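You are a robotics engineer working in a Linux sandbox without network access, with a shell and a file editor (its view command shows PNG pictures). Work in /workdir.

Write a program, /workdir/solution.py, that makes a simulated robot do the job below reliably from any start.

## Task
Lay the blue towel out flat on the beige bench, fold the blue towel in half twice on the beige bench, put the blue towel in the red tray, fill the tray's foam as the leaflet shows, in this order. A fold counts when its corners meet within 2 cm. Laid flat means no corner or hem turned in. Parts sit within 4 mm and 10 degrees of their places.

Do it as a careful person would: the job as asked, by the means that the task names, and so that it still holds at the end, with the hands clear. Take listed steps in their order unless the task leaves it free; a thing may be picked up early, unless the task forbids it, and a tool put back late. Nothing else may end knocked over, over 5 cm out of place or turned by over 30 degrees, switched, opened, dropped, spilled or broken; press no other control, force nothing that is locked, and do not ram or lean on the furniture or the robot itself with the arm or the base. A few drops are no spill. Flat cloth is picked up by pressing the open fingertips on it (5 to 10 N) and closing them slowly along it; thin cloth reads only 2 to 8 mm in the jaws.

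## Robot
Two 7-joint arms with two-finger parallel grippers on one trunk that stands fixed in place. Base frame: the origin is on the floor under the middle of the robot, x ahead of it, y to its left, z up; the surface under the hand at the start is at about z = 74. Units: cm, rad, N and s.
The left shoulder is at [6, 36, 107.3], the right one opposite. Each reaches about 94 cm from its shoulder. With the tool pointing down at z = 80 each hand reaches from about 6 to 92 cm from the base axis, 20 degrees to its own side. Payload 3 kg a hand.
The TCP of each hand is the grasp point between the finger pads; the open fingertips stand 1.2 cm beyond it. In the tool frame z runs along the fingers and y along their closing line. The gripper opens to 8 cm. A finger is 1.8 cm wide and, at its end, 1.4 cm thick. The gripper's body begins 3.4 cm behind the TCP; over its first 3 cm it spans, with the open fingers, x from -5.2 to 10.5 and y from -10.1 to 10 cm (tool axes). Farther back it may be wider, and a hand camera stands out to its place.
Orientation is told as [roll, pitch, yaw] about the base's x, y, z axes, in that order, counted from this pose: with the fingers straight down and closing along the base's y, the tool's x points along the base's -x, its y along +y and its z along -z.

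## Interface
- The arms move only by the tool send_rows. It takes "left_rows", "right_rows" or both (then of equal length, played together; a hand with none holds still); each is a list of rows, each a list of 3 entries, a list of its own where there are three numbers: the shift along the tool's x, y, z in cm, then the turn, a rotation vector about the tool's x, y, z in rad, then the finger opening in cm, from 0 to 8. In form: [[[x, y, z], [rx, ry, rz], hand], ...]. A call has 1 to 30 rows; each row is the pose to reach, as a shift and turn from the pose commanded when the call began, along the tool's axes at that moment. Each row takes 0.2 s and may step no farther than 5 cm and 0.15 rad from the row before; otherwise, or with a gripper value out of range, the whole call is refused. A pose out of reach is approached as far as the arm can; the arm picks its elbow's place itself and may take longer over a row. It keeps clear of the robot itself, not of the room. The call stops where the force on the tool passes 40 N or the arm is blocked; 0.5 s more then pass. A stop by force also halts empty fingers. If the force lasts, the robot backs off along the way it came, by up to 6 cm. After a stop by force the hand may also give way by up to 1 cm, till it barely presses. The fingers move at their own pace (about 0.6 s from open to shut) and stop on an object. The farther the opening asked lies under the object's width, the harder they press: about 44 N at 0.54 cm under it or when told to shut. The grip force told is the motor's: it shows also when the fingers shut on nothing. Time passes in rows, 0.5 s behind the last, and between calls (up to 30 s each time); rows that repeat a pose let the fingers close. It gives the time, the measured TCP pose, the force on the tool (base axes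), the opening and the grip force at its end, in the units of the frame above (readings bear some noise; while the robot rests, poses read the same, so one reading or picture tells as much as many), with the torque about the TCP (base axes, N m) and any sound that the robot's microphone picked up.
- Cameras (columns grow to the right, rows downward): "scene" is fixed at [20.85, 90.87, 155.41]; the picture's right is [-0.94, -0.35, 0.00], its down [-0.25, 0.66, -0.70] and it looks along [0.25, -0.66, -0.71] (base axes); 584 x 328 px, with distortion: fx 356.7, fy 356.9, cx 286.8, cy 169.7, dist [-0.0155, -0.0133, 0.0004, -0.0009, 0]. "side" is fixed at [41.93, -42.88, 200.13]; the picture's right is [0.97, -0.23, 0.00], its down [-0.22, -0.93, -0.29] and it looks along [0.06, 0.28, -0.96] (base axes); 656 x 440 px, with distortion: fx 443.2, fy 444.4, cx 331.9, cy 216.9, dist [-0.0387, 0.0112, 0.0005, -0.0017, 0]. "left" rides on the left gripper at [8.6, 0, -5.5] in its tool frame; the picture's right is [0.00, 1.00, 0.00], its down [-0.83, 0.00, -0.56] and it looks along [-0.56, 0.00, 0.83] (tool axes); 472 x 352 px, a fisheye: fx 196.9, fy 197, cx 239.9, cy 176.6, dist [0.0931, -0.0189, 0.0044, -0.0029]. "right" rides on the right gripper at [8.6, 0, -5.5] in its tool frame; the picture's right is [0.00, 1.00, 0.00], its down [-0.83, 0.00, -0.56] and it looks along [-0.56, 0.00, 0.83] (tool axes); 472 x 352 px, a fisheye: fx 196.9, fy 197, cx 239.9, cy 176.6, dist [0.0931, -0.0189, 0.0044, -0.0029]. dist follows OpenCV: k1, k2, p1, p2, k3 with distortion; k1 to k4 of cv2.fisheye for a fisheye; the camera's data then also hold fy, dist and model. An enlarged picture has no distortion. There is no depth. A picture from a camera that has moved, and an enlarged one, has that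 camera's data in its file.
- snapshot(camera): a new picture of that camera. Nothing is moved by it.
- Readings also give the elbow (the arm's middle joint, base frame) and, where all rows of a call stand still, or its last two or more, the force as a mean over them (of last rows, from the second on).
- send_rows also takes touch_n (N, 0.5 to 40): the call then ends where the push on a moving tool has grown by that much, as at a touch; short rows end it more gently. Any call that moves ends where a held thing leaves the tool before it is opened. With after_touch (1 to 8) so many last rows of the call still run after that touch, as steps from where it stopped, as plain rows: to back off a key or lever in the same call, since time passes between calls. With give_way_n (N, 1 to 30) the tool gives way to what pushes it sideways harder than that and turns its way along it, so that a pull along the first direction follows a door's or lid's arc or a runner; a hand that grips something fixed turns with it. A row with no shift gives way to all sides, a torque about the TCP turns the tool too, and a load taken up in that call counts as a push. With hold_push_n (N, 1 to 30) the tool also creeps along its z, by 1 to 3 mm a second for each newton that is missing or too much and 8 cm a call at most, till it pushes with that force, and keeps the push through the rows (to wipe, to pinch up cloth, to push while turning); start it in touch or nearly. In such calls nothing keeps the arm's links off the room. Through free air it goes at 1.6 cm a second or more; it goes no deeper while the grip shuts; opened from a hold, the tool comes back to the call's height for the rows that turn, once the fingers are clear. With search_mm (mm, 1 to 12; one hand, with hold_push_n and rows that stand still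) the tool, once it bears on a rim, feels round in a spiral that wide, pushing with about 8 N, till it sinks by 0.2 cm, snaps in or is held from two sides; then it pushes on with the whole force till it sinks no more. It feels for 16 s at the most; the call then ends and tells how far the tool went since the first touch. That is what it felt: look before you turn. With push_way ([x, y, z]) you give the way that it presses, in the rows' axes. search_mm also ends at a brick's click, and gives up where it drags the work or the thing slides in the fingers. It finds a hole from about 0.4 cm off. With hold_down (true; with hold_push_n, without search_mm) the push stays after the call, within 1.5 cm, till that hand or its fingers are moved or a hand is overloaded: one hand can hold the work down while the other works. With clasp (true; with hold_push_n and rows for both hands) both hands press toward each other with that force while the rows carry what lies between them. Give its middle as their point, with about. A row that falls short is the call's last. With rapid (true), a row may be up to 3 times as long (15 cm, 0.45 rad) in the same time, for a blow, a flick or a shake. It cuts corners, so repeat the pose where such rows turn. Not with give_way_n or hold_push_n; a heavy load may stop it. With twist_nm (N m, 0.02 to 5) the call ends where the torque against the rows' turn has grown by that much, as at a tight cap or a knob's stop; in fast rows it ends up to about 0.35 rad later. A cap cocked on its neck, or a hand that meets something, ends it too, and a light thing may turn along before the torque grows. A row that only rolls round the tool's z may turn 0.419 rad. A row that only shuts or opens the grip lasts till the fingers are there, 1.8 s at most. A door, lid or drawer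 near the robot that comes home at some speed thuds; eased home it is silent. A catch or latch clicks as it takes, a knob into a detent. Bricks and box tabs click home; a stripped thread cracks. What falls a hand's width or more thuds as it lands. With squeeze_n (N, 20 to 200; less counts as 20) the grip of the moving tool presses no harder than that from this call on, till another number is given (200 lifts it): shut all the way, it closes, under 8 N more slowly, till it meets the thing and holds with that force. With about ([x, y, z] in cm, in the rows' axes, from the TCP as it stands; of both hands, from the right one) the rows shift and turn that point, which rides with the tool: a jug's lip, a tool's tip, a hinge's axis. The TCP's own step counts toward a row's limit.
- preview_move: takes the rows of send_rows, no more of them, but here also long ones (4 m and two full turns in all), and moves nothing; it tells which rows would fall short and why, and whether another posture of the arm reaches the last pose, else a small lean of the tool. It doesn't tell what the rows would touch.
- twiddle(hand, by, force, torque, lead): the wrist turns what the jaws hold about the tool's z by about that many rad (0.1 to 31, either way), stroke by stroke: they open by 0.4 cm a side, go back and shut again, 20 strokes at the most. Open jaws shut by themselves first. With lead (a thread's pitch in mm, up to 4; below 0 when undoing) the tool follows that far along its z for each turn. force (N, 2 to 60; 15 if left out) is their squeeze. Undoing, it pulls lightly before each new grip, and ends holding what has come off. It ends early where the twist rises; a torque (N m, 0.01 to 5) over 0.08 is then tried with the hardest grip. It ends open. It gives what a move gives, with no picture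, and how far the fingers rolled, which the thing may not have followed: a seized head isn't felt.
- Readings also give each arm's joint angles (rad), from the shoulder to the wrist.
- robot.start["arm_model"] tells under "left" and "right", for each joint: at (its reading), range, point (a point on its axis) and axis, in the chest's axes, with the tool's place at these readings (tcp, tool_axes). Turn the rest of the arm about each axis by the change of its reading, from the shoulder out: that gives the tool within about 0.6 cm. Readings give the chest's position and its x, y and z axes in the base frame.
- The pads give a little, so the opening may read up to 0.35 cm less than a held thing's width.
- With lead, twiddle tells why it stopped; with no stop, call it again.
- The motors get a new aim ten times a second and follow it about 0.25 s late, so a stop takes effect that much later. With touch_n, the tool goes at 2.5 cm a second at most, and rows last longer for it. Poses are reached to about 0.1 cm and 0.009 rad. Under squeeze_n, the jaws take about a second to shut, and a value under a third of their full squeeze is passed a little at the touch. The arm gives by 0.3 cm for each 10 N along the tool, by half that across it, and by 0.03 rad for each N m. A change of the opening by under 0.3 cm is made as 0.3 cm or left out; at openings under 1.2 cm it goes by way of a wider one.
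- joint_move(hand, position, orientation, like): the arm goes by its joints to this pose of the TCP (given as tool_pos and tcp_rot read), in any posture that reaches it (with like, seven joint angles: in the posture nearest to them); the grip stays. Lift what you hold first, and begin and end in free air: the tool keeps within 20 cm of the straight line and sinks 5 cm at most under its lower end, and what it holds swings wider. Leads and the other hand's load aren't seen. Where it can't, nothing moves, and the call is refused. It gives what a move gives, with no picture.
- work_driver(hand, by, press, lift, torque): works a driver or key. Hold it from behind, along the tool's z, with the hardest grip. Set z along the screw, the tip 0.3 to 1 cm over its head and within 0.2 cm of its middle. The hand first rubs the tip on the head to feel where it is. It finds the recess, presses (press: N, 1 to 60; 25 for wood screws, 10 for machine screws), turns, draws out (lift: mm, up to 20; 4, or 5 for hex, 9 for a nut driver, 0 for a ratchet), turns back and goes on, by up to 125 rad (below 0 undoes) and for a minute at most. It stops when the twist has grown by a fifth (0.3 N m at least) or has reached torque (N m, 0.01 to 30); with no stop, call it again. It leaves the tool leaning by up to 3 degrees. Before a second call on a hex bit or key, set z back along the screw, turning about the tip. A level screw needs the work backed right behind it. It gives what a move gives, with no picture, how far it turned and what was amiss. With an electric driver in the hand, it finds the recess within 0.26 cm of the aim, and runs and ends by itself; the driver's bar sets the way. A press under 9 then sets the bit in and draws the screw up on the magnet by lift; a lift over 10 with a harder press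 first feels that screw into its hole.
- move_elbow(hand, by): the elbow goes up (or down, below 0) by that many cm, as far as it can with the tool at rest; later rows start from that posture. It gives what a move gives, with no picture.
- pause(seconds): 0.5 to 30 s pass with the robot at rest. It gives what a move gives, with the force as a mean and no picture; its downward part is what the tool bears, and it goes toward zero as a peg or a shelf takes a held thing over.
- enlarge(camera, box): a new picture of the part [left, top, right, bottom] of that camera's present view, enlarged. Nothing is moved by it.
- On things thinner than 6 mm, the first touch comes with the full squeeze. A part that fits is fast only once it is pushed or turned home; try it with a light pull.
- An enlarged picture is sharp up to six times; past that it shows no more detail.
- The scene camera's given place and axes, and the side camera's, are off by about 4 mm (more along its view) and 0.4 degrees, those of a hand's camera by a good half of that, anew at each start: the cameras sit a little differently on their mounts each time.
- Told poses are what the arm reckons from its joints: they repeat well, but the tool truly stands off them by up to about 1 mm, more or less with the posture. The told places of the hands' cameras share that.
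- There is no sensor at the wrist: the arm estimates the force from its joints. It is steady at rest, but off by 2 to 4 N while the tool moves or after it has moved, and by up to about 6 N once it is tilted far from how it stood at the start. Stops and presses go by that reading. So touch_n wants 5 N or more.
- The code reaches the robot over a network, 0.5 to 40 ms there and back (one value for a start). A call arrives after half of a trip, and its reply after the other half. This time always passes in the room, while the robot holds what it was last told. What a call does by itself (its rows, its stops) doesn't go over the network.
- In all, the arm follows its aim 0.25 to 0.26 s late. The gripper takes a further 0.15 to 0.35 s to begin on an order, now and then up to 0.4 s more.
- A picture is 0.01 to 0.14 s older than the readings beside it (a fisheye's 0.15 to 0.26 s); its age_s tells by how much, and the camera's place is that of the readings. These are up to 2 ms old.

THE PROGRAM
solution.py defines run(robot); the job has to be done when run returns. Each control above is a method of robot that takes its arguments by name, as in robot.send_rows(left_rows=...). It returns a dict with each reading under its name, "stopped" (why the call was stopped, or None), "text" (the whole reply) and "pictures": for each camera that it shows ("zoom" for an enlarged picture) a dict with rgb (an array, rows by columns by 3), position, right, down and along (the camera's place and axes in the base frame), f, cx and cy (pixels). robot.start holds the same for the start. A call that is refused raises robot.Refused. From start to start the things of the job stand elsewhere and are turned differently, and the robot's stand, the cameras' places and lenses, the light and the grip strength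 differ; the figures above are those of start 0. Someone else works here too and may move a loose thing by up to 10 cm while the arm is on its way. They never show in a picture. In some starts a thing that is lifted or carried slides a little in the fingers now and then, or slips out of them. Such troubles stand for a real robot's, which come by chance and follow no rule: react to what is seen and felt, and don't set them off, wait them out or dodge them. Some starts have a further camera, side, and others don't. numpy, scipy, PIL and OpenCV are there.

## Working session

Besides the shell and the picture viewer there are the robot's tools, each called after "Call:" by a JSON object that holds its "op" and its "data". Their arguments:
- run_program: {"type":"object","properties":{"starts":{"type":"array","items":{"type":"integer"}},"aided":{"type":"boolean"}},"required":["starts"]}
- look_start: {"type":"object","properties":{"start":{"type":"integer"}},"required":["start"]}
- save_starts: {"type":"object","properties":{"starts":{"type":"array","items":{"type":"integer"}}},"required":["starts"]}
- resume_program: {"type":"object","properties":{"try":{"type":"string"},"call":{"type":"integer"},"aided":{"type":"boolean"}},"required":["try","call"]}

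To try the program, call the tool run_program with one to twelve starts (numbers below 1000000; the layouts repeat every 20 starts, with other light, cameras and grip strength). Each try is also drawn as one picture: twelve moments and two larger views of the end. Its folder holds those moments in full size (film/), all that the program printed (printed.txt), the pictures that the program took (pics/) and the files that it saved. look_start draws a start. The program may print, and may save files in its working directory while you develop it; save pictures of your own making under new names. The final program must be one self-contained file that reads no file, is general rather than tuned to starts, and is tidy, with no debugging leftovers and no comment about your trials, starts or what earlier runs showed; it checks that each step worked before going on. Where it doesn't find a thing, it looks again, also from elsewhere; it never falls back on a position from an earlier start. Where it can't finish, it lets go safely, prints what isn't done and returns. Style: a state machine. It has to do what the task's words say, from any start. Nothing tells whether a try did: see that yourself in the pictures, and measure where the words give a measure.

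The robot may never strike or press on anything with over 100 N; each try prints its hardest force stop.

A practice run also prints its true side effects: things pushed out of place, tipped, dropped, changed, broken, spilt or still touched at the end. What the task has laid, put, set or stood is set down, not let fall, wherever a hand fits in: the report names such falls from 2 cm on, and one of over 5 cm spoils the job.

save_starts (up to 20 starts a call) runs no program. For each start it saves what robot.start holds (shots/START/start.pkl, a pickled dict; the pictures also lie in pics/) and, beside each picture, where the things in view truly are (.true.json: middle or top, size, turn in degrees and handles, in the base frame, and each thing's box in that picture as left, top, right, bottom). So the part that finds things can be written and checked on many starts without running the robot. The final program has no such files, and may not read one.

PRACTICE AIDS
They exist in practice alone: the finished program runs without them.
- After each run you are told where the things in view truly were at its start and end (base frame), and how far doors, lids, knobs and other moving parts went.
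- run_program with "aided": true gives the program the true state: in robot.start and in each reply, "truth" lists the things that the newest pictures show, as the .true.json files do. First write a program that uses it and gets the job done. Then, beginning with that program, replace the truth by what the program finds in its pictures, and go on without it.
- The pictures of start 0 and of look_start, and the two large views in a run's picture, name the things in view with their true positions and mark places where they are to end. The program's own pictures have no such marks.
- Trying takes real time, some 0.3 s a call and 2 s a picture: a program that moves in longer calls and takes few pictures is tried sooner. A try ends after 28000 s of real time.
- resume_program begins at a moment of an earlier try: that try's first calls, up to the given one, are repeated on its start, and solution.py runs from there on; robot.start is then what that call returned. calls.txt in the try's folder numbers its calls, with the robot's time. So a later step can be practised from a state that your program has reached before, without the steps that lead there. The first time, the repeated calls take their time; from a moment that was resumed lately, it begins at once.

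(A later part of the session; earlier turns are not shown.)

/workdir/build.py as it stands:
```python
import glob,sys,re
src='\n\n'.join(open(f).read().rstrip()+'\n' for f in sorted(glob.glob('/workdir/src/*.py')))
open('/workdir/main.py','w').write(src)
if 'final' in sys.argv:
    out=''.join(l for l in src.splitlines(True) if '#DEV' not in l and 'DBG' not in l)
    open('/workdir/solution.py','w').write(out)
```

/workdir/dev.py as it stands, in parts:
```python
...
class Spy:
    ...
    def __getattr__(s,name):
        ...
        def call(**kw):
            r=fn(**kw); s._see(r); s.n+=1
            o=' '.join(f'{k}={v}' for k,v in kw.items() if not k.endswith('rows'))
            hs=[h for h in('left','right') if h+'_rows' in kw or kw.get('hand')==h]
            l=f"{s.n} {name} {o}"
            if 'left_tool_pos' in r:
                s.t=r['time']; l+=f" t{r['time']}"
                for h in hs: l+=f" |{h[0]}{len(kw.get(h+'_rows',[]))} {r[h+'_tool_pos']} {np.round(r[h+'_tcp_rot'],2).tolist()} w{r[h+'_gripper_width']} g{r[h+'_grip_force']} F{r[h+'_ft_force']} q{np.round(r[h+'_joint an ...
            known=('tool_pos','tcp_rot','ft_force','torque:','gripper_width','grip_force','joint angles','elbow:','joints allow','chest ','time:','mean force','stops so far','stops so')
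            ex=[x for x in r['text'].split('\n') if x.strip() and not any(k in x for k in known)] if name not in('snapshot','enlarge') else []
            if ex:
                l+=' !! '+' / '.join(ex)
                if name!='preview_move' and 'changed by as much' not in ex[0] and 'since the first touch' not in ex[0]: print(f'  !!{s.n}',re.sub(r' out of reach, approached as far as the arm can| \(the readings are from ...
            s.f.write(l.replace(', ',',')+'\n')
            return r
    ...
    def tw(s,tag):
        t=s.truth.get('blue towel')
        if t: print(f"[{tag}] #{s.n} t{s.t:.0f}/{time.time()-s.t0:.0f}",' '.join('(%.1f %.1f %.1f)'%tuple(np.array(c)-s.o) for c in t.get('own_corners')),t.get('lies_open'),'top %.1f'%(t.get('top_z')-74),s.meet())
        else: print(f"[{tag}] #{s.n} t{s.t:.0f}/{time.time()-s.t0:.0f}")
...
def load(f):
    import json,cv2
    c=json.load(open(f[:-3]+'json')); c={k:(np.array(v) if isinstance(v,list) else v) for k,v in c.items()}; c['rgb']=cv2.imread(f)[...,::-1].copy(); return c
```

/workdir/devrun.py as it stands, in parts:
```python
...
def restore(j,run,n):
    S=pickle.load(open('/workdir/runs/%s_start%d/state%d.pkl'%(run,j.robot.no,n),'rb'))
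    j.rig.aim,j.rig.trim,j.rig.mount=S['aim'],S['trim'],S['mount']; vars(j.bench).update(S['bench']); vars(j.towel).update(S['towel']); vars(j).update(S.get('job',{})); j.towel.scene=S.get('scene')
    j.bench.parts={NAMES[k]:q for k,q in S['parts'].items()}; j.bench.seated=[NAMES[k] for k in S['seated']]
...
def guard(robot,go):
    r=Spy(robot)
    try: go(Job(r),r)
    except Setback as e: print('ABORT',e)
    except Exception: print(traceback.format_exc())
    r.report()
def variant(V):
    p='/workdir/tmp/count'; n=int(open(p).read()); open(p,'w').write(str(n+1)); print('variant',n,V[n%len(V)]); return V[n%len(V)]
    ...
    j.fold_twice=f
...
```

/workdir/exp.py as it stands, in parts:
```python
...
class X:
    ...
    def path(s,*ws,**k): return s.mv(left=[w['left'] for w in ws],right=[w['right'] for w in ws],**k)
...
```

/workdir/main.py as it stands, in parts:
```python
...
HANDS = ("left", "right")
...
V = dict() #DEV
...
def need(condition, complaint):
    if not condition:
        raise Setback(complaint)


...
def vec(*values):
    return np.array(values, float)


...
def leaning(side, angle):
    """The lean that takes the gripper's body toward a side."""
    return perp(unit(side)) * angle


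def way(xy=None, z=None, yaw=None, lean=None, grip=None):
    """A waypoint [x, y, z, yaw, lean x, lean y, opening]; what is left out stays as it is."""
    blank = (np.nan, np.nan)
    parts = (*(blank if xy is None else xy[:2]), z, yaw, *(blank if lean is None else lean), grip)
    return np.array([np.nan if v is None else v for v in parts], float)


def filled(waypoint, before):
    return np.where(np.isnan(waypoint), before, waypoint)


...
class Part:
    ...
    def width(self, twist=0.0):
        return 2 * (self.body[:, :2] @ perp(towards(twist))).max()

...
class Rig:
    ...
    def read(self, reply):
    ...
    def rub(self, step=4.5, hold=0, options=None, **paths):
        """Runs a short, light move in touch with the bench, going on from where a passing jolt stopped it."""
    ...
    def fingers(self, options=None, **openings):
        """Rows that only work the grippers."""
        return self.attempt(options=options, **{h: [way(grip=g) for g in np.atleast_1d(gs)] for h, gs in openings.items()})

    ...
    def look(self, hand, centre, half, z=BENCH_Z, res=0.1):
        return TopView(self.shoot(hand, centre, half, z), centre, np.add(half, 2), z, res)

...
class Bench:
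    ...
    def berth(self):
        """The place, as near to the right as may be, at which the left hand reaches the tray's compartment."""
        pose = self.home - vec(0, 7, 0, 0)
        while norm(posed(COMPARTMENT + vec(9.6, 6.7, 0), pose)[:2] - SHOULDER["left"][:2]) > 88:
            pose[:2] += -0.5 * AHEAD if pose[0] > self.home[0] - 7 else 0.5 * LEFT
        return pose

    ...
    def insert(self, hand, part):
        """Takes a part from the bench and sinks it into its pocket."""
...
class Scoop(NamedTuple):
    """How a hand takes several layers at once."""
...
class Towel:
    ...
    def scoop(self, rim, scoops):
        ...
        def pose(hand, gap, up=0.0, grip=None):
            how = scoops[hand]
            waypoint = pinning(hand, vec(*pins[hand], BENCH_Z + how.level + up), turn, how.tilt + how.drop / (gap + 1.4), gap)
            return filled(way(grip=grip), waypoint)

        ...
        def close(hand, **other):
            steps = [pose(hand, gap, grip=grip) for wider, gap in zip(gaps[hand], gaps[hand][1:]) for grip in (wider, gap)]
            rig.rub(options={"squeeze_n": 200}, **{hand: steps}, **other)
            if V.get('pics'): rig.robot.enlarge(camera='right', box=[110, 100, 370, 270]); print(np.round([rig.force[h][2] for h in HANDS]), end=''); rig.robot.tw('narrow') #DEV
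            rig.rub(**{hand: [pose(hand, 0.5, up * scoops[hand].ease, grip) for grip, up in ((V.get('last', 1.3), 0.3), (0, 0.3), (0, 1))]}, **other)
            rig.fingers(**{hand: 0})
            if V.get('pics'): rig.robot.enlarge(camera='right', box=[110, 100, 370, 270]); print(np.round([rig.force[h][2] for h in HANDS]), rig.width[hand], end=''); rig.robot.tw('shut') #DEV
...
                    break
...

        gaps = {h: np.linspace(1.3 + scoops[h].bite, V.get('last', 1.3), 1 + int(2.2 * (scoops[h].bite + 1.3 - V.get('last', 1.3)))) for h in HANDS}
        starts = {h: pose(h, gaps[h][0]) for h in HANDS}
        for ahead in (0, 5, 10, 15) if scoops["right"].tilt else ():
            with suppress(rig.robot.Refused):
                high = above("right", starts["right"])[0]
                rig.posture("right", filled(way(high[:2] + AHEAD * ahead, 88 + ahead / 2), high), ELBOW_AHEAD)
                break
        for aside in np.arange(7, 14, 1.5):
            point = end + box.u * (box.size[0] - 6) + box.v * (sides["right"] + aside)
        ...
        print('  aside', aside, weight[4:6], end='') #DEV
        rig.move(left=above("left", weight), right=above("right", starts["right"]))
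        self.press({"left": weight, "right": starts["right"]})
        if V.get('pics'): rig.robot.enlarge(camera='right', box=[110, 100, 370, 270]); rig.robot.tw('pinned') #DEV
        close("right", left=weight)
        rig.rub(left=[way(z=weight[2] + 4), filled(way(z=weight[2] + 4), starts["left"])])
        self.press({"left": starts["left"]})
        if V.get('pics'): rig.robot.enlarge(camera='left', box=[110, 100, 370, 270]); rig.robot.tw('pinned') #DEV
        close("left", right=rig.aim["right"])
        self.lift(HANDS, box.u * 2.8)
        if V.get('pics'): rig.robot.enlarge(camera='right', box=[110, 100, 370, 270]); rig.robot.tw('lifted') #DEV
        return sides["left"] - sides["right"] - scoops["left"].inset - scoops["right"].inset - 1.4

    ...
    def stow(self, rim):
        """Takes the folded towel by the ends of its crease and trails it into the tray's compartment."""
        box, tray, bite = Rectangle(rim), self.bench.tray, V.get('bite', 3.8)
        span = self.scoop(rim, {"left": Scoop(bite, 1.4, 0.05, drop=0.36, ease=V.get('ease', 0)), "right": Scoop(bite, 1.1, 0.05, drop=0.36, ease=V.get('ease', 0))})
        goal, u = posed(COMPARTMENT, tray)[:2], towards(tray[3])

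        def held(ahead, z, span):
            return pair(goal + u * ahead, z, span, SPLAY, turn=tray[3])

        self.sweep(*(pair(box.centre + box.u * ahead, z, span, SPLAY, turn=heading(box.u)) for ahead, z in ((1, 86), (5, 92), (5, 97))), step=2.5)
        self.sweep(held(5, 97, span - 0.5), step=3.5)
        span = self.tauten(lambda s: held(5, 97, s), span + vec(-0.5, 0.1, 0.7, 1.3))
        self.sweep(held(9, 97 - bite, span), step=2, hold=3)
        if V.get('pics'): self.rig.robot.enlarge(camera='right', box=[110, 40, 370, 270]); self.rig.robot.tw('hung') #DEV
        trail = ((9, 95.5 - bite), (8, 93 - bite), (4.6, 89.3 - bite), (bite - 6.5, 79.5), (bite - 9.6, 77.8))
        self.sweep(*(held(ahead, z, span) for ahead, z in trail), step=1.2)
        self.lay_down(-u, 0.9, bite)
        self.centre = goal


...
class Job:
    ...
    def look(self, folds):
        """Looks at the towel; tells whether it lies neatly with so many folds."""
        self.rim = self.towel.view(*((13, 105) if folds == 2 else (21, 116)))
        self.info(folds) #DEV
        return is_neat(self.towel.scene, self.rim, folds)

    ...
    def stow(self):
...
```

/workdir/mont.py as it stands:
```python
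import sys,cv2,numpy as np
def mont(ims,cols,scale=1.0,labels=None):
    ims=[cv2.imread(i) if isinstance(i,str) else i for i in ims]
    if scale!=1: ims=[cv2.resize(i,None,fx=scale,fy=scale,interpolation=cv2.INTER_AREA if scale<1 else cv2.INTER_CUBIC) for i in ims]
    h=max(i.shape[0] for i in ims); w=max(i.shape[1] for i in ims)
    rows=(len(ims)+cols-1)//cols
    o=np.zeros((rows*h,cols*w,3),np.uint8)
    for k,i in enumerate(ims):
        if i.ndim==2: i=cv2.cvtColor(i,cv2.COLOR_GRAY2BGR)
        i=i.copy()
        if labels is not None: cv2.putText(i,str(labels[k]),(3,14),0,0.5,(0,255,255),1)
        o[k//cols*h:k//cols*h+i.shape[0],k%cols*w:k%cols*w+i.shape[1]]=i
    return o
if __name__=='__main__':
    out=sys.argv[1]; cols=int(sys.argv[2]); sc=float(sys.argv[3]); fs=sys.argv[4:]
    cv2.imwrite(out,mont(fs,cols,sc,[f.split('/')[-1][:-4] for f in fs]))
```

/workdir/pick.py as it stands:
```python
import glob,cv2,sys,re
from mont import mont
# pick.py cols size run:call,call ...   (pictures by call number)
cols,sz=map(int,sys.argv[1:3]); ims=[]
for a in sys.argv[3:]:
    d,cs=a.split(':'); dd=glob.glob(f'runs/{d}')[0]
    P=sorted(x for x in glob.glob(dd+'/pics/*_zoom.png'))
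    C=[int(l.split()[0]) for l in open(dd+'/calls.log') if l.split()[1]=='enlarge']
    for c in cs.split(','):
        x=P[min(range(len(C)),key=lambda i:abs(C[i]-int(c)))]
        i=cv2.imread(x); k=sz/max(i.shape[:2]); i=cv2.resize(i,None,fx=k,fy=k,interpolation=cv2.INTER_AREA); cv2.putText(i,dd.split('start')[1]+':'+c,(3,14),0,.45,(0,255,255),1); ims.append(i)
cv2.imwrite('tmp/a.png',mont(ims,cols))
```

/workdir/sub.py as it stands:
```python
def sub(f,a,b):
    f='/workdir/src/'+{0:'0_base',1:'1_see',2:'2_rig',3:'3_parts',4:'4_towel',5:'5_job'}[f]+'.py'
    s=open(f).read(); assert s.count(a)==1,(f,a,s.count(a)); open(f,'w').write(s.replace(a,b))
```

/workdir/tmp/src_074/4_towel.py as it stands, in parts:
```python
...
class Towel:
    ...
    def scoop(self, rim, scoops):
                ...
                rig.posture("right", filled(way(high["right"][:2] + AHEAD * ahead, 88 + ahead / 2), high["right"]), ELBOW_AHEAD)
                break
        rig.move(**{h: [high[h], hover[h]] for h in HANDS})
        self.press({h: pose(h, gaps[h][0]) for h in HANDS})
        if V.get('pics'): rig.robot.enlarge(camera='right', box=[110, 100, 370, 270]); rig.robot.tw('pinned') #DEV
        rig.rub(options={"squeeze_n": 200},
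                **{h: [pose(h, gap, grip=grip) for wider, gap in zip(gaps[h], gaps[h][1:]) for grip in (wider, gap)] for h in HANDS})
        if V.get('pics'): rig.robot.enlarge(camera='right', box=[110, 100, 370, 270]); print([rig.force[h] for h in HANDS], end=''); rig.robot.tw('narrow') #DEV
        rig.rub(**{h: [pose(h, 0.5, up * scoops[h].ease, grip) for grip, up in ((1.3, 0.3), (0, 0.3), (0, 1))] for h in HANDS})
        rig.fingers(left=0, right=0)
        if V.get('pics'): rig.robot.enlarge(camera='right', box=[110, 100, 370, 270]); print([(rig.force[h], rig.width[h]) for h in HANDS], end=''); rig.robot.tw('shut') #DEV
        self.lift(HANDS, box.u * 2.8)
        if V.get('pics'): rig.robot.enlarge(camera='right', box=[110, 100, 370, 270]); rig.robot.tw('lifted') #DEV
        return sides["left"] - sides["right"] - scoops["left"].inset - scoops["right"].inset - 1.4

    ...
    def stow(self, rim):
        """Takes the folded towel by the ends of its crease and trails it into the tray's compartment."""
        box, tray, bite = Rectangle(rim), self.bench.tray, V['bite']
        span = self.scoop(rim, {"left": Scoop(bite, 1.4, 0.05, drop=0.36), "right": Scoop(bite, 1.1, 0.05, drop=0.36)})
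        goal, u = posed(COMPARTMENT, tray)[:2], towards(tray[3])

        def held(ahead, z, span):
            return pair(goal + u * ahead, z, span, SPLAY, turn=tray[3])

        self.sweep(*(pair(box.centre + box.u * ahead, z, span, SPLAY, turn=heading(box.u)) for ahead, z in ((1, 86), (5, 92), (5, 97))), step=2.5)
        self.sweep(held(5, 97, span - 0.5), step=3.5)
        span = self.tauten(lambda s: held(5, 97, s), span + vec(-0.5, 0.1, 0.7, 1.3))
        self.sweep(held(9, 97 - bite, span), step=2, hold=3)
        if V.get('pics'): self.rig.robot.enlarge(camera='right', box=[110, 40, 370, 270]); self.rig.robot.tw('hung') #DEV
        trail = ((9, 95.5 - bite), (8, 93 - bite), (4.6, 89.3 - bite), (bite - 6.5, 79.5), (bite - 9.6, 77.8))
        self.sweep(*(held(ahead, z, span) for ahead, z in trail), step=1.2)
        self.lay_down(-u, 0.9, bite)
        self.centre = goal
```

View /workdir/tmp/a.png

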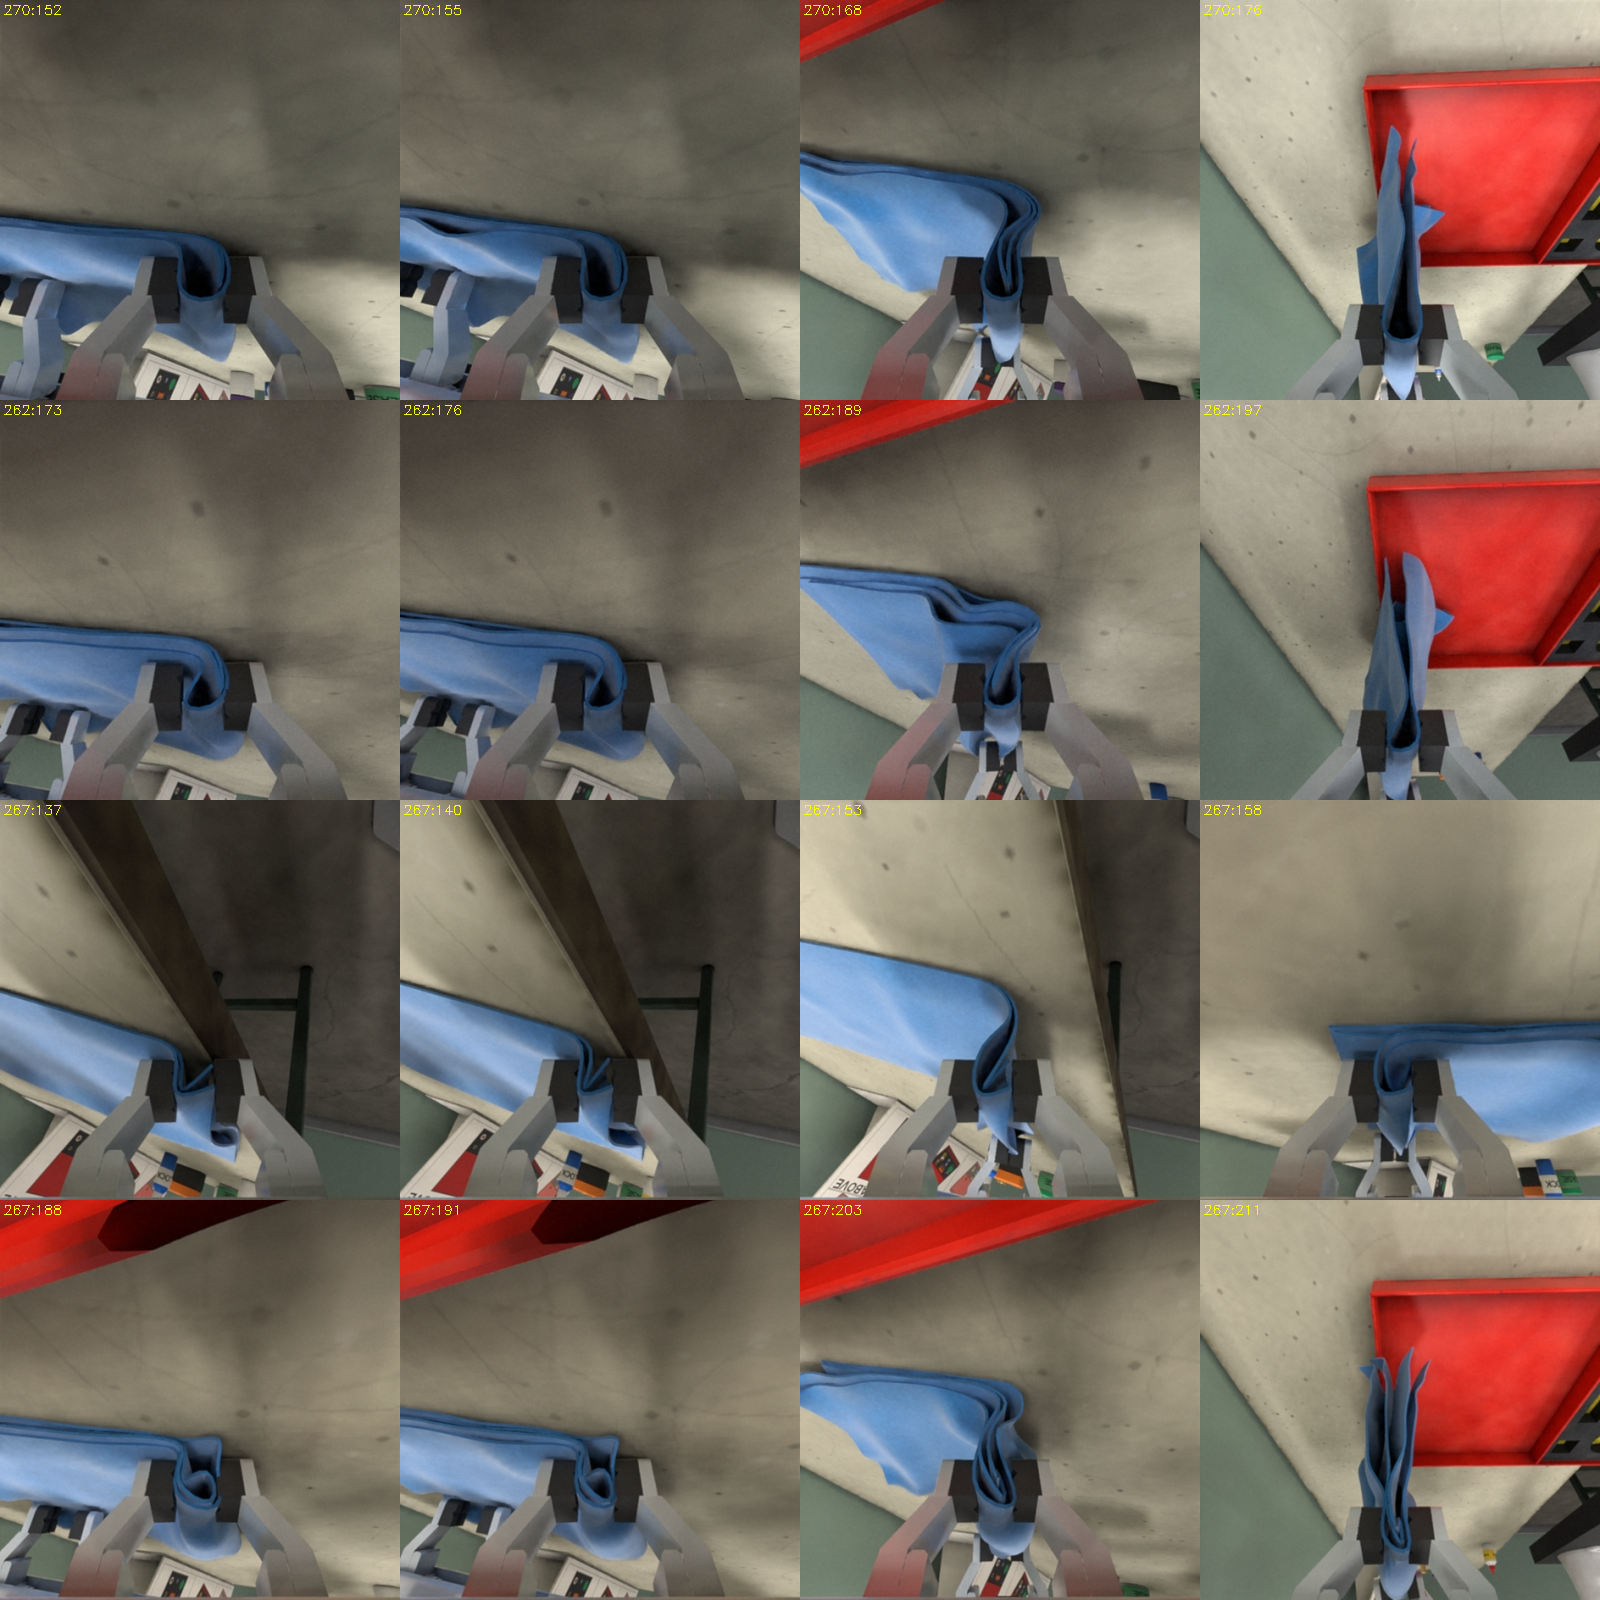

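```bash
cd /workdir && grep '>>' runs/075_start270/log.txt | tail -3 && python - <<'E'
from sub import sub
sub(4,'''            rig.fingers(**{hand: 0})
            if V.get('pics'): rig.robot.enlarge(camera='right', box=[110, 100, 370, 270]); print(np.round([rig.force[h][2] for h in HANDS]), rig.width[hand], end=''); rig.robot.tw('shut') #DEV
''','''            rig.fingers(**{hand: 0})
            if V.get('pics'): rig.robot.enlarge(camera='right', box=[110, 100, 370, 270]); print(np.round([rig.force[h][2] for h in HANDS]), rig.width[hand], end=''); rig.robot.tw('shut') #DEV
            for how in V.get('unjam', ()):
                if rig.width[hand] < 0.9:
                    break
                gap, up, push, tilt = how
                here = rig.aim[hand].copy()
                wide = filled(way(here[:2] - box.u * (gap - 1.6) / 2, grip=gap), here)
                there = here + vec(*(box.u * push), up, 0, *leaning(-box.u, tilt), 0)
                rig.rub(**{hand: [way(grip=gap), wide, filled(way(z=there[2], lean=there[4:6]), wide), filled(way(grip=gap), there), there, there]}, **other)
                rig.robot.enlarge(camera='right', box=[110, 100, 370, 270]); print(how, np.round([rig.force[h][2] for h in HANDS]), rig.width[hand], end=''); rig.robot.tw('unjam') #DEV
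            need(not V.get('stop'), 'stop')
''')
sub(4,'''right=pose("right", 0.5, scoops["right"].ease, 0))''','''right=rig.aim["right"])''')
sub(4,'''np.linspace(1.3 + scoops[h].bite, 1.3, 1 + int(2.2 * scoops[h].bite))''','''np.linspace(1.3 + scoops[h].bite, V.get('last', 1.3), 1 + int(2.2 * (scoops[h].bite + 1.3 - V.get('last', 1.3))))''')
sub(4,'''((1.3, 0.3), (0, 0.3), (0, 1))''','''((V.get('last', 1.3), 0.3), (0, 0.3), (0, 1))''')
sub(4,"self.bench.tray, 3.8","self.bench.tray, V.get('bite', 3.8)")
sub(4,'''{"left": Scoop(bite, 1.4, 0.05, drop=0.36), "right": Scoop(bite, 1.1, 0.05, drop=0.36)}''','''{"left": Scoop(bite, 1.4, 0.05, drop=0.36, ease=V.get('ease', 0)), "right": Scoop(bite, 1.1, 0.05, drop=0.36, ease=V.get('ease', 0))}''')
s=open('dev.py').read()
s=s.replace("w{r[h+'_gripper_width']} F","w{r[h+'_gripper_width']} g{r[h+'_grip_force']} F")
open('dev.py','w').write(s)
s=open('devrun.py').read()
s+='''def at_stow(j,run,state,look):
    aim=dict(j.rig.aim); restore(j,run,state); j.rig.aim=aim; j.bench.tray=j.bench.berth()
    j.rim=pickle.load(open('/workdir/runs/%s_start%d/look2_%d.pkl'%(run,j.robot.no,look),'rb'))[0][0]
    j.towel.stow(j.rim); j.look(2)
'''
open('devrun.py','w').write(s)
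E
python build.py; echo 0 > tmp/count; cat > solution.py <<'E'
import sys; sys.path.insert(0,'/workdir')
from devrun import *
def go(j,r):
    main.V.update(pics=1,**variant([
      dict(unjam=[(2.4,0,0,0),(2.4,0,0,-0.3),(2.0,0.35,0.4,0.3),(2.0,0,0.5,0)],stop=1),
      dict(unjam=[(2.0,0.35,0.3,0),(2.0,0,0.5,0),(2.0,0,0.5,0)],stop=1),
      dict(bite=4.4,ease=0.45,unjam=[(2.0,0,0.4,0),(2.0,0,0.5,0)],stop=1),
      dict(last=2.2,unjam=[(2.0,0.35,0,0),(2.0,0,0.5,0)],stop=1),
    ]))
    at_stow(j,'075',131,145)
def run(robot): guard(robot,go)
E
```

```text
>> fold_twice @98 t181
>> stow @131 t232
>> dock @184 t309
```

Call:
{"op": "resume_program", "data": {"try": "075_start270", "call": 145, "aided": true}}

```text
start 270: the program ran to its end; ended at 281 s after 20 calls; force stops 0; side effects: shift towel is still touched; picture: runs/076_start270/film.png
truly, at the start (base frame, cm): blue towel middle [62.6, -7.1, 75.8], its own corners [[65.7, -6.0, 74.1], [69.7, -16.0, 75.9], [61.3, -21.1, 74.1], [57.3, 2.1, 74.1]], 33% lying open; beige bench top [59.7, -2.0, 74.0], turned -90.0 degrees; red tray top [63.0, -34.0, 74.4], turned -90.0 degrees; grease tin middle [61.6, 17.4, 75.8], turned 83.0 degrees; oil bottle middle [43.5, 39.9, 78.3], turned -13.0 degrees; threadlock bottle middle [55.3, 16.6, 77.5], turned 59.0 degrees; bit case middle [47.2, 30.5, 76.1], turned -4.0 degrees; earplug case middle [59.7, 24.6, 76.0], turned 114.0 degrees; air coupling middle [37.8, 43.7, 76.1], turned -85.0 degrees; leaflet middle [75.8, 32.1, 88.3], turned -90.0 degrees; red tray middle [56.5, -34.0, 75.5], turned -90.0 degrees
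truly, at the end (base frame, cm): blue towel middle [59.6, -10.4, 74.5], its own corners [[63.3, -20.2, 75.9], [63.9, -20.0, 74.1], [64.2, -19.9, 74.2], [63.7, -20.5, 75.6]], 24% lying open; beige bench top [59.7, -2.0, 74.0], turned -90.0 degrees; grease tin middle [41.2, 23.1, 75.8], turned 93.0 degrees; oil bottle middle [43.5, 39.9, 78.3], turned -13.0 degrees; threadlock bottle middle [57.1, 35.1, 77.5], turned 82.0 degrees; bit case middle [47.2, 30.5, 76.1], turned -4.0 degrees; earplug case middle [59.7, 24.6, 76.0], turned 114.0 degrees; air coupling middle [37.8, 43.7, 76.1], turned -85.0 degrees; red tray middle [49.9, -34.8, 75.5], turned -92.0 degrees
```

```bash
cd /workdir; cat runs/076_start270/log.txt | cut -c1-200; grep -v enlarge runs/076_start270/calls.log | sed 's/ q\[[^]]*\]//g; s/|l[^|]*|/|/' | cut -c1-200; python pick.py 3 400 076_start270:8,10,13,15,17,19
```

```text
variant 0 {'unjam': [(2.4, 0, 0, 0), (2.4, 0, 0, -0.3), (2.0, 0.35, 0.4, 0.3), (2.0, 0, 0.5, 0)], 'stop': 1}
  aside 7.0 [-0.23  0.09]  press [(0.43, 9), (0.34, 9)][pinned] #5 t259/22 (27.1 2.5 2.0) (27.8 2.5 0.1) (27.9 2.5 0.2) (27.4 2.0 1.5) 0.26 top 2.0 MEET 0.8
[9. 9.][narrow] #7 t264/51 (27.0 2.4 2.0) (27.8 2.5 0.1) (27.9 2.5 0.2) (27.4 2.0 1.6) 0.26 top 2.0 MEET 0.9
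[9. 9.] 1.36[shut] #10 t266/67 (27.0 2.4 2.0) (27.8 2.5 0.1) (27.9 2.5 0.2) (27.4 1.9 1.5) 0.25 top 2.1 MEET 0.9
(2.4, 0, 0, 0) [ 9. 10.] 1.34[unjam] #12 t270/92 (27.1 2.4 2.0) (27.8 2.5 0.1) (27.9 2.5 0.2) (27.4 1.9 1.4) 0.25 top 2.1 MEET 0.8
(2.4, 0, 0, -0.3) [ 9. 14.] 1.32[unjam] #14 t274/115 (27.1 2.2 1.6) (27.8 2.5 0.1) (27.9 2.5 0.2) (27.4 1.9 1.4) 0.25 top 2.1 MEET 0.9
(2.0, 0.35, 0.4, 0.3) [10.  3.] 1.3[unjam] #16 t278/144 (27.1 2.3 1.8) (27.8 2.5 0.1) (28.0 2.5 0.2) (27.5 1.9 1.4) 0.25 top 2.2 MEET 0.9
(2.0, 0, 0.5, 0) [10.  2.] 1.3[unjam] #18 t281/161 (27.3 2.3 1.9) (27.9 2.5 0.1) (28.2 2.6 0.2) (27.8 2.0 1.6) 0.24 top 2.2 MEET 0.9
ABORT stop
[end] #18 t281/161 (27.3 2.3 1.9) (27.9 2.5 0.1) (28.2 2.6 0.2) (27.8 2.0 1.6) 0.24 top 2.2 MEET 0.9
   in tray [[12.9, 15.1, 1.9], [13.5, 15.3, 0.1], [13.8, 15.4, 0.2], [13.3, 14.8, 1.6]]
END tray [-6.6 -0.8] -2.0 oil 82.05/-0.50/0 gre 50.61/-0.50/0 bit 64.69/-0.50/88 thr 72.93/-0.50/0 air 85.84/-0.50/0 ear 53.82/-0.50/26
1 preview_move  !! every row is in reach
2 send_rows  t256.7 |r15 [49.55,-13.6,78.26] [-0.06,-0.25,1.22] w5.1 g0.2 F[0.2,-0.2,0.1]
3 send_rows  t257.5 |r1 [49.57,-13.54,76.16] [-0.06,-0.25,1.22] w5.1 g0.0 F[-0.2,-0.6,0.4]
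4 send_rows  t259.0 |r5 [49.55,-13.6,75.63] [-0.06,-0.25,1.22] w5.09 g0.1 F[-0.5,-0.1,8.6]
6 send_rows squeeze_n=200 t263.8 |r16 [51.08,-14.1,75.65] [-0.13,-0.25,1.23] w1.55 g7.9 F[-4.8,1.9,9.2]
8 send_rows  t265.7 |r3 [51.32,-14.21,75.74] [-0.19,-0.25,1.23] w1.36 g21.1 F[-8.0,-0.5,9.3]
9 send_rows  t266.4 |r1 [51.32,-14.21,75.74] [-0.19,-0.25,1.24] w1.36 g21.1 F[-7.8,-0.5,9.2]
11 send_rows  t270.4 |r6 [51.31,-14.26,75.74] [-0.19,-0.25,1.24] w1.34 g20.9 F[-6.2,-1.4,9.7]
13 send_rows  t273.8 |r8 [51.69,-14.42,75.94] [0.1,-0.25,1.2] w1.32 g21.2 F[-0.6,-3.1,13.8]
15 send_rows  t278.3 |r8 [51.88,-14.56,75.77] [-0.19,-0.24,1.24] w1.3 g20.5 F[-2.4,0.4,3.0]
17 send_rows  t280.9 |r6 [52.35,-14.73,75.79] [-0.2,-0.25,1.24] w1.3 g21.0 F[-2.3,-0.1,1.4]
```

Call:
{"op": "resume_program", "data": {"try": "075_start270", "call": 145, "aided": true}}

```text
start 270: the program ran to its end; ended at 275 s after 18 calls; force stops 0; side effects: shift towel is still touched; picture: runs/077_start270/film.png
truly, at the start (base frame, cm): blue towel middle [62.6, -7.1, 75.8], its own corners [[65.7, -6.0, 74.1], [69.7, -16.0, 75.9], [61.3, -21.1, 74.1], [57.3, 2.1, 74.1]], 33% lying open; beige bench top [59.7, -2.0, 74.0], turned -90.0 degrees; red tray top [63.0, -34.0, 74.4], turned -90.0 degrees; grease tin middle [61.6, 17.4, 75.8], turned 83.0 degrees; oil bottle middle [43.5, 39.9, 78.3], turned -13.0 degrees; threadlock bottle middle [55.3, 16.6, 77.5], turned 59.0 degrees; bit case middle [47.2, 30.5, 76.1], turned -4.0 degrees; earplug case middle [59.7, 24.6, 76.0], turned 114.0 degrees; air coupling middle [37.8, 43.7, 76.1], turned -85.0 degrees; leaflet middle [75.8, 32.1, 88.3], turned -90.0 degrees; red tray middle [56.5, -34.0, 75.5], turned -90.0 degrees
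truly, at the end (base frame, cm): blue towel middle [59.6, -10.4, 74.6], its own corners [[63.1, -20.1, 75.7], [63.7, -20.0, 74.1], [63.9, -20.0, 74.2], [63.5, -20.6, 75.2]], 24% lying open; beige bench top [59.7, -2.0, 74.0], turned -90.0 degrees; red tray top [56.4, -35.0, 74.4], turned -92.0 degrees; grease tin middle [41.2, 23.1, 75.8], turned 93.0 degrees; oil bottle middle [43.5, 39.9, 78.3], turned -13.0 degrees; threadlock bottle middle [57.1, 35.1, 77.5], turned 82.0 degrees; bit case middle [47.2, 30.5, 76.1], turned -4.0 degrees; earplug case middle [59.7, 24.6, 76.0], turned 114.0 degrees; air coupling middle [37.8, 43.7, 76.1], turned -85.0 degrees; red tray middle [49.9, -34.8, 75.5], turned -92.0 degrees
```

Call:
{"op": "resume_program", "data": {"try": "075_start270", "call": 145, "aided": true}}

```text
start 270: the program ran to its end; ended at 277 s after 16 calls; force stops 0; side effects: shift towel is still touched; picture: runs/078_start270/film.png
truly, at the start (base frame, cm): blue towel middle [62.6, -7.1, 75.8], its own corners [[65.7, -6.0, 74.1], [69.7, -16.0, 75.9], [61.3, -21.1, 74.1], [57.3, 2.1, 74.1]], 33% lying open; beige bench top [59.7, -2.0, 74.0], turned -90.0 degrees; red tray top [63.0, -34.0, 74.4], turned -90.0 degrees; grease tin middle [61.6, 17.4, 75.8], turned 83.0 degrees; oil bottle middle [43.5, 39.9, 78.3], turned -13.0 degrees; threadlock bottle middle [55.3, 16.6, 77.5], turned 59.0 degrees; bit case middle [47.2, 30.5, 76.1], turned -4.0 degrees; earplug case middle [59.7, 24.6, 76.0], turned 114.0 degrees; air coupling middle [37.8, 43.7, 76.1], turned -85.0 degrees; leaflet middle [75.8, 32.1, 88.3], turned -90.0 degrees; red tray middle [56.5, -34.0, 75.5], turned -90.0 degrees
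truly, at the end (base frame, cm): blue towel middle [59.7, -10.4, 74.6], its own corners [[63.2, -20.1, 76.0], [64.1, -20.0, 74.1], [64.3, -19.9, 74.1], [63.7, -20.4, 76.0]], 24% lying open; beige bench top [59.7, -2.0, 74.0], turned -90.0 degrees; red tray top [56.4, -35.0, 74.4], turned -92.0 degrees; grease tin middle [41.2, 23.1, 75.8], turned 93.0 degrees; oil bottle middle [43.5, 39.9, 78.3], turned -13.0 degrees; threadlock bottle middle [57.1, 35.1, 77.5], turned 82.0 degrees; bit case middle [47.2, 30.5, 76.1], turned -4.0 degrees; earplug case middle [59.7, 24.6, 76.0], turned 114.0 degrees; air coupling middle [37.8, 43.7, 76.1], turned -85.0 degrees; red tray middle [49.9, -34.8, 75.5], turned -92.0 degrees
```

Call:
{"op": "resume_program", "data": {"try": "075_start270", "call": 145, "aided": true}}

```text
start 270: the program ran to its end; ended at 272 s after 16 calls; force stops 0; side effects: shift towel is still touched; picture: runs/079_start270/film.png
truly, at the start (base frame, cm): blue towel middle [62.6, -7.1, 75.8], its own corners [[65.7, -6.0, 74.1], [69.7, -16.0, 75.9], [61.3, -21.1, 74.1], [57.3, 2.1, 74.1]], 33% lying open; beige bench top [59.7, -2.0, 74.0], turned -90.0 degrees; red tray top [63.0, -34.0, 74.4], turned -90.0 degrees; grease tin middle [61.6, 17.4, 75.8], turned 83.0 degrees; oil bottle middle [43.5, 39.9, 78.3], turned -13.0 degrees; threadlock bottle middle [55.3, 16.6, 77.5], turned 59.0 degrees; bit case middle [47.2, 30.5, 76.1], turned -4.0 degrees; earplug case middle [59.7, 24.6, 76.0], turned 114.0 degrees; air coupling middle [37.8, 43.7, 76.1], turned -85.0 degrees; leaflet middle [75.8, 32.1, 88.3], turned -90.0 degrees; red tray middle [56.5, -34.0, 75.5], turned -90.0 degrees
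truly, at the end (base frame, cm): blue towel middle [59.5, -10.3, 74.5], its own corners [[63.0, -20.1, 76.1], [63.7, -20.0, 74.1], [63.9, -20.0, 74.2], [63.4, -20.6, 75.4]], 25% lying open; beige bench top [59.7, -2.0, 74.0], turned -90.0 degrees; red tray top [56.4, -35.0, 74.4], turned -92.0 degrees; grease tin middle [41.2, 23.1, 75.8], turned 93.0 degrees; oil bottle middle [43.5, 39.9, 78.3], turned -13.0 degrees; threadlock bottle middle [57.1, 35.1, 77.5], turned 82.0 degrees; bit case middle [47.2, 30.5, 76.1], turned -4.0 degrees; earplug case middle [59.7, 24.6, 76.0], turned 114.0 degrees; air coupling middle [37.8, 43.7, 76.1], turned -85.0 degrees; red tray middle [49.9, -34.8, 75.5], turned -92.0 degrees
```

```bash
cd /workdir; for r in 077 078 079; do cat runs/${r}_start270/log.txt | cut -c1-200 | grep -v "^END\|in tray"; done
```

```text
variant 1 {'unjam': [(2.0, 0.35, 0.3, 0), (2.0, 0, 0.5, 0), (2.0, 0, 0.5, 0)], 'stop': 1}
  aside 7.0 [-0.23  0.09]  press [(0.44, 9), (0.33, 8)][pinned] #5 t259/22 (27.0 2.5 2.1) (27.8 2.5 0.1) (27.9 2.5 0.2) (27.4 2.0 1.5) 0.26 top 2.1 MEET 0.9
[ 9. 10.][narrow] #7 t264/48 (27.0 2.4 2.0) (27.8 2.5 0.1) (27.9 2.5 0.2) (27.4 2.0 1.6) 0.25 top 2.0 MEET 0.9
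[9. 9.] 1.37[shut] #10 t266/65 (27.0 2.4 2.0) (27.8 2.5 0.1) (27.9 2.5 0.2) (27.4 2.0 1.5) 0.25 top 2.1 MEET 0.9
(2.0, 0.35, 0.3, 0) [10.  3.] 1.34[unjam] #12 t270/92 (27.0 2.4 2.1) (27.8 2.5 0.1) (27.9 2.5 0.2) (27.4 1.9 1.4) 0.25 top 2.1 MEET 0.9
(2.0, 0, 0.5, 0) [10.  1.] 1.34[unjam] #14 t273/109 (27.1 2.3 1.7) (27.8 2.5 0.1) (27.9 2.5 0.2) (27.5 1.9 1.3) 0.24 top 2.6 MEET 0.8
(2.0, 0, 0.5, 0) [10.  3.] 1.34[unjam] #16 t275/125 (27.1 2.4 1.7) (27.8 2.5 0.1) (27.9 2.5 0.2) (27.5 1.9 1.2) 0.24 top 2.8 MEET 0.8
ABORT stop
[end] #16 t275/125 (27.1 2.4 1.7) (27.8 2.5 0.1) (27.9 2.5 0.2) (27.5 1.9 1.2) 0.24 top 2.8 MEET 0.8
variant 2 {'bite': 4.4, 'ease': 0.45, 'unjam': [(2.0, 0, 0.4, 0), (2.0, 0, 0.5, 0)], 'stop': 1}
  aside 7.0 [-0.23  0.09]  press [(0.43, 8), (0.35, 9)][pinned] #5 t259/19 (27.1 2.5 2.1) (27.8 2.5 0.1) (27.9 2.5 0.2) (27.4 2.0 1.5) 0.26 top 2.1 MEET 0.8
[ 8. 10.][narrow] #7 t264/51 (27.0 2.2 1.3) (27.8 2.5 0.1) (27.9 2.5 0.2) (27.4 1.9 1.4) 0.25 top 2.1 MEET 0.9
[8. 1.] 1.33[shut] #10 t267/69 (27.1 2.3 1.6) (27.8 2.5 0.1) (28.0 2.5 0.2) (27.5 1.9 1.4) 0.25 top 2.2 MEET 0.9
(2.0, 0, 0.4, 0) [ 8. -0.] 1.34[unjam] #12 t274/112 (27.2 2.3 1.7) (27.9 2.5 0.1) (28.1 2.6 0.2) (27.6 2.0 1.7) 0.24 top 2.3 MEET 0.9
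(2.0, 0, 0.5, 0) [8. 1.] 1.34[unjam] #14 t277/131 (27.2 2.4 2.0) (28.1 2.5 0.1) (28.3 2.6 0.1) (27.8 2.1 2.0) 0.24 top 2.3 MEET 1.1
ABORT stop
[end] #14 t277/131 (27.2 2.4 2.0) (28.1 2.5 0.1) (28.3 2.6 0.1) (27.8 2.1 2.0) 0.24 top 2.3 MEET 1.1
variant 3 {'last': 2.2, 'unjam': [(2.0, 0.35, 0, 0), (2.0, 0, 0.5, 0)], 'stop': 1}
  aside 7.0 [-0.23  0.09]  press [(0.44, 9), (0.33, 8)][pinned] #5 t259/22 (27.0 2.5 2.1) (27.8 2.5 0.1) (27.9 2.5 0.2) (27.4 2.0 1.5) 0.26 top 2.1 MEET 0.9
[9. 9.][narrow] #7 t263/46 (27.0 2.4 2.1) (27.8 2.5 0.1) (27.9 2.5 0.2) (27.4 2.0 1.6) 0.26 top 2.1 MEET 0.9
[ 9. 10.] 1.36[shut] #10 t266/66 (27.0 2.5 2.1) (27.8 2.5 0.1) (27.9 2.5 0.2) (27.4 1.9 1.4) 0.25 top 2.1 MEET 0.9
(2.0, 0.35, 0, 0) [9. 2.] 1.34[unjam] #12 t270/91 (27.0 2.5 2.2) (27.8 2.5 0.1) (27.9 2.5 0.2) (27.4 1.9 1.4) 0.25 top 2.2 MEET 0.9
(2.0, 0, 0.5, 0) [9. 2.] 1.36[unjam] #14 t272/108 (27.0 2.4 2.1) (27.8 2.5 0.1) (27.9 2.5 0.2) (27.4 1.9 1.4) 0.25 top 2.4 MEET 0.9
ABORT stop
[end] #14 t272/108 (27.0 2.4 2.1) (27.8 2.5 0.1) (27.9 2.5 0.2) (27.4 1.9 1.4) 0.25 top 2.4 MEET 0.9
```

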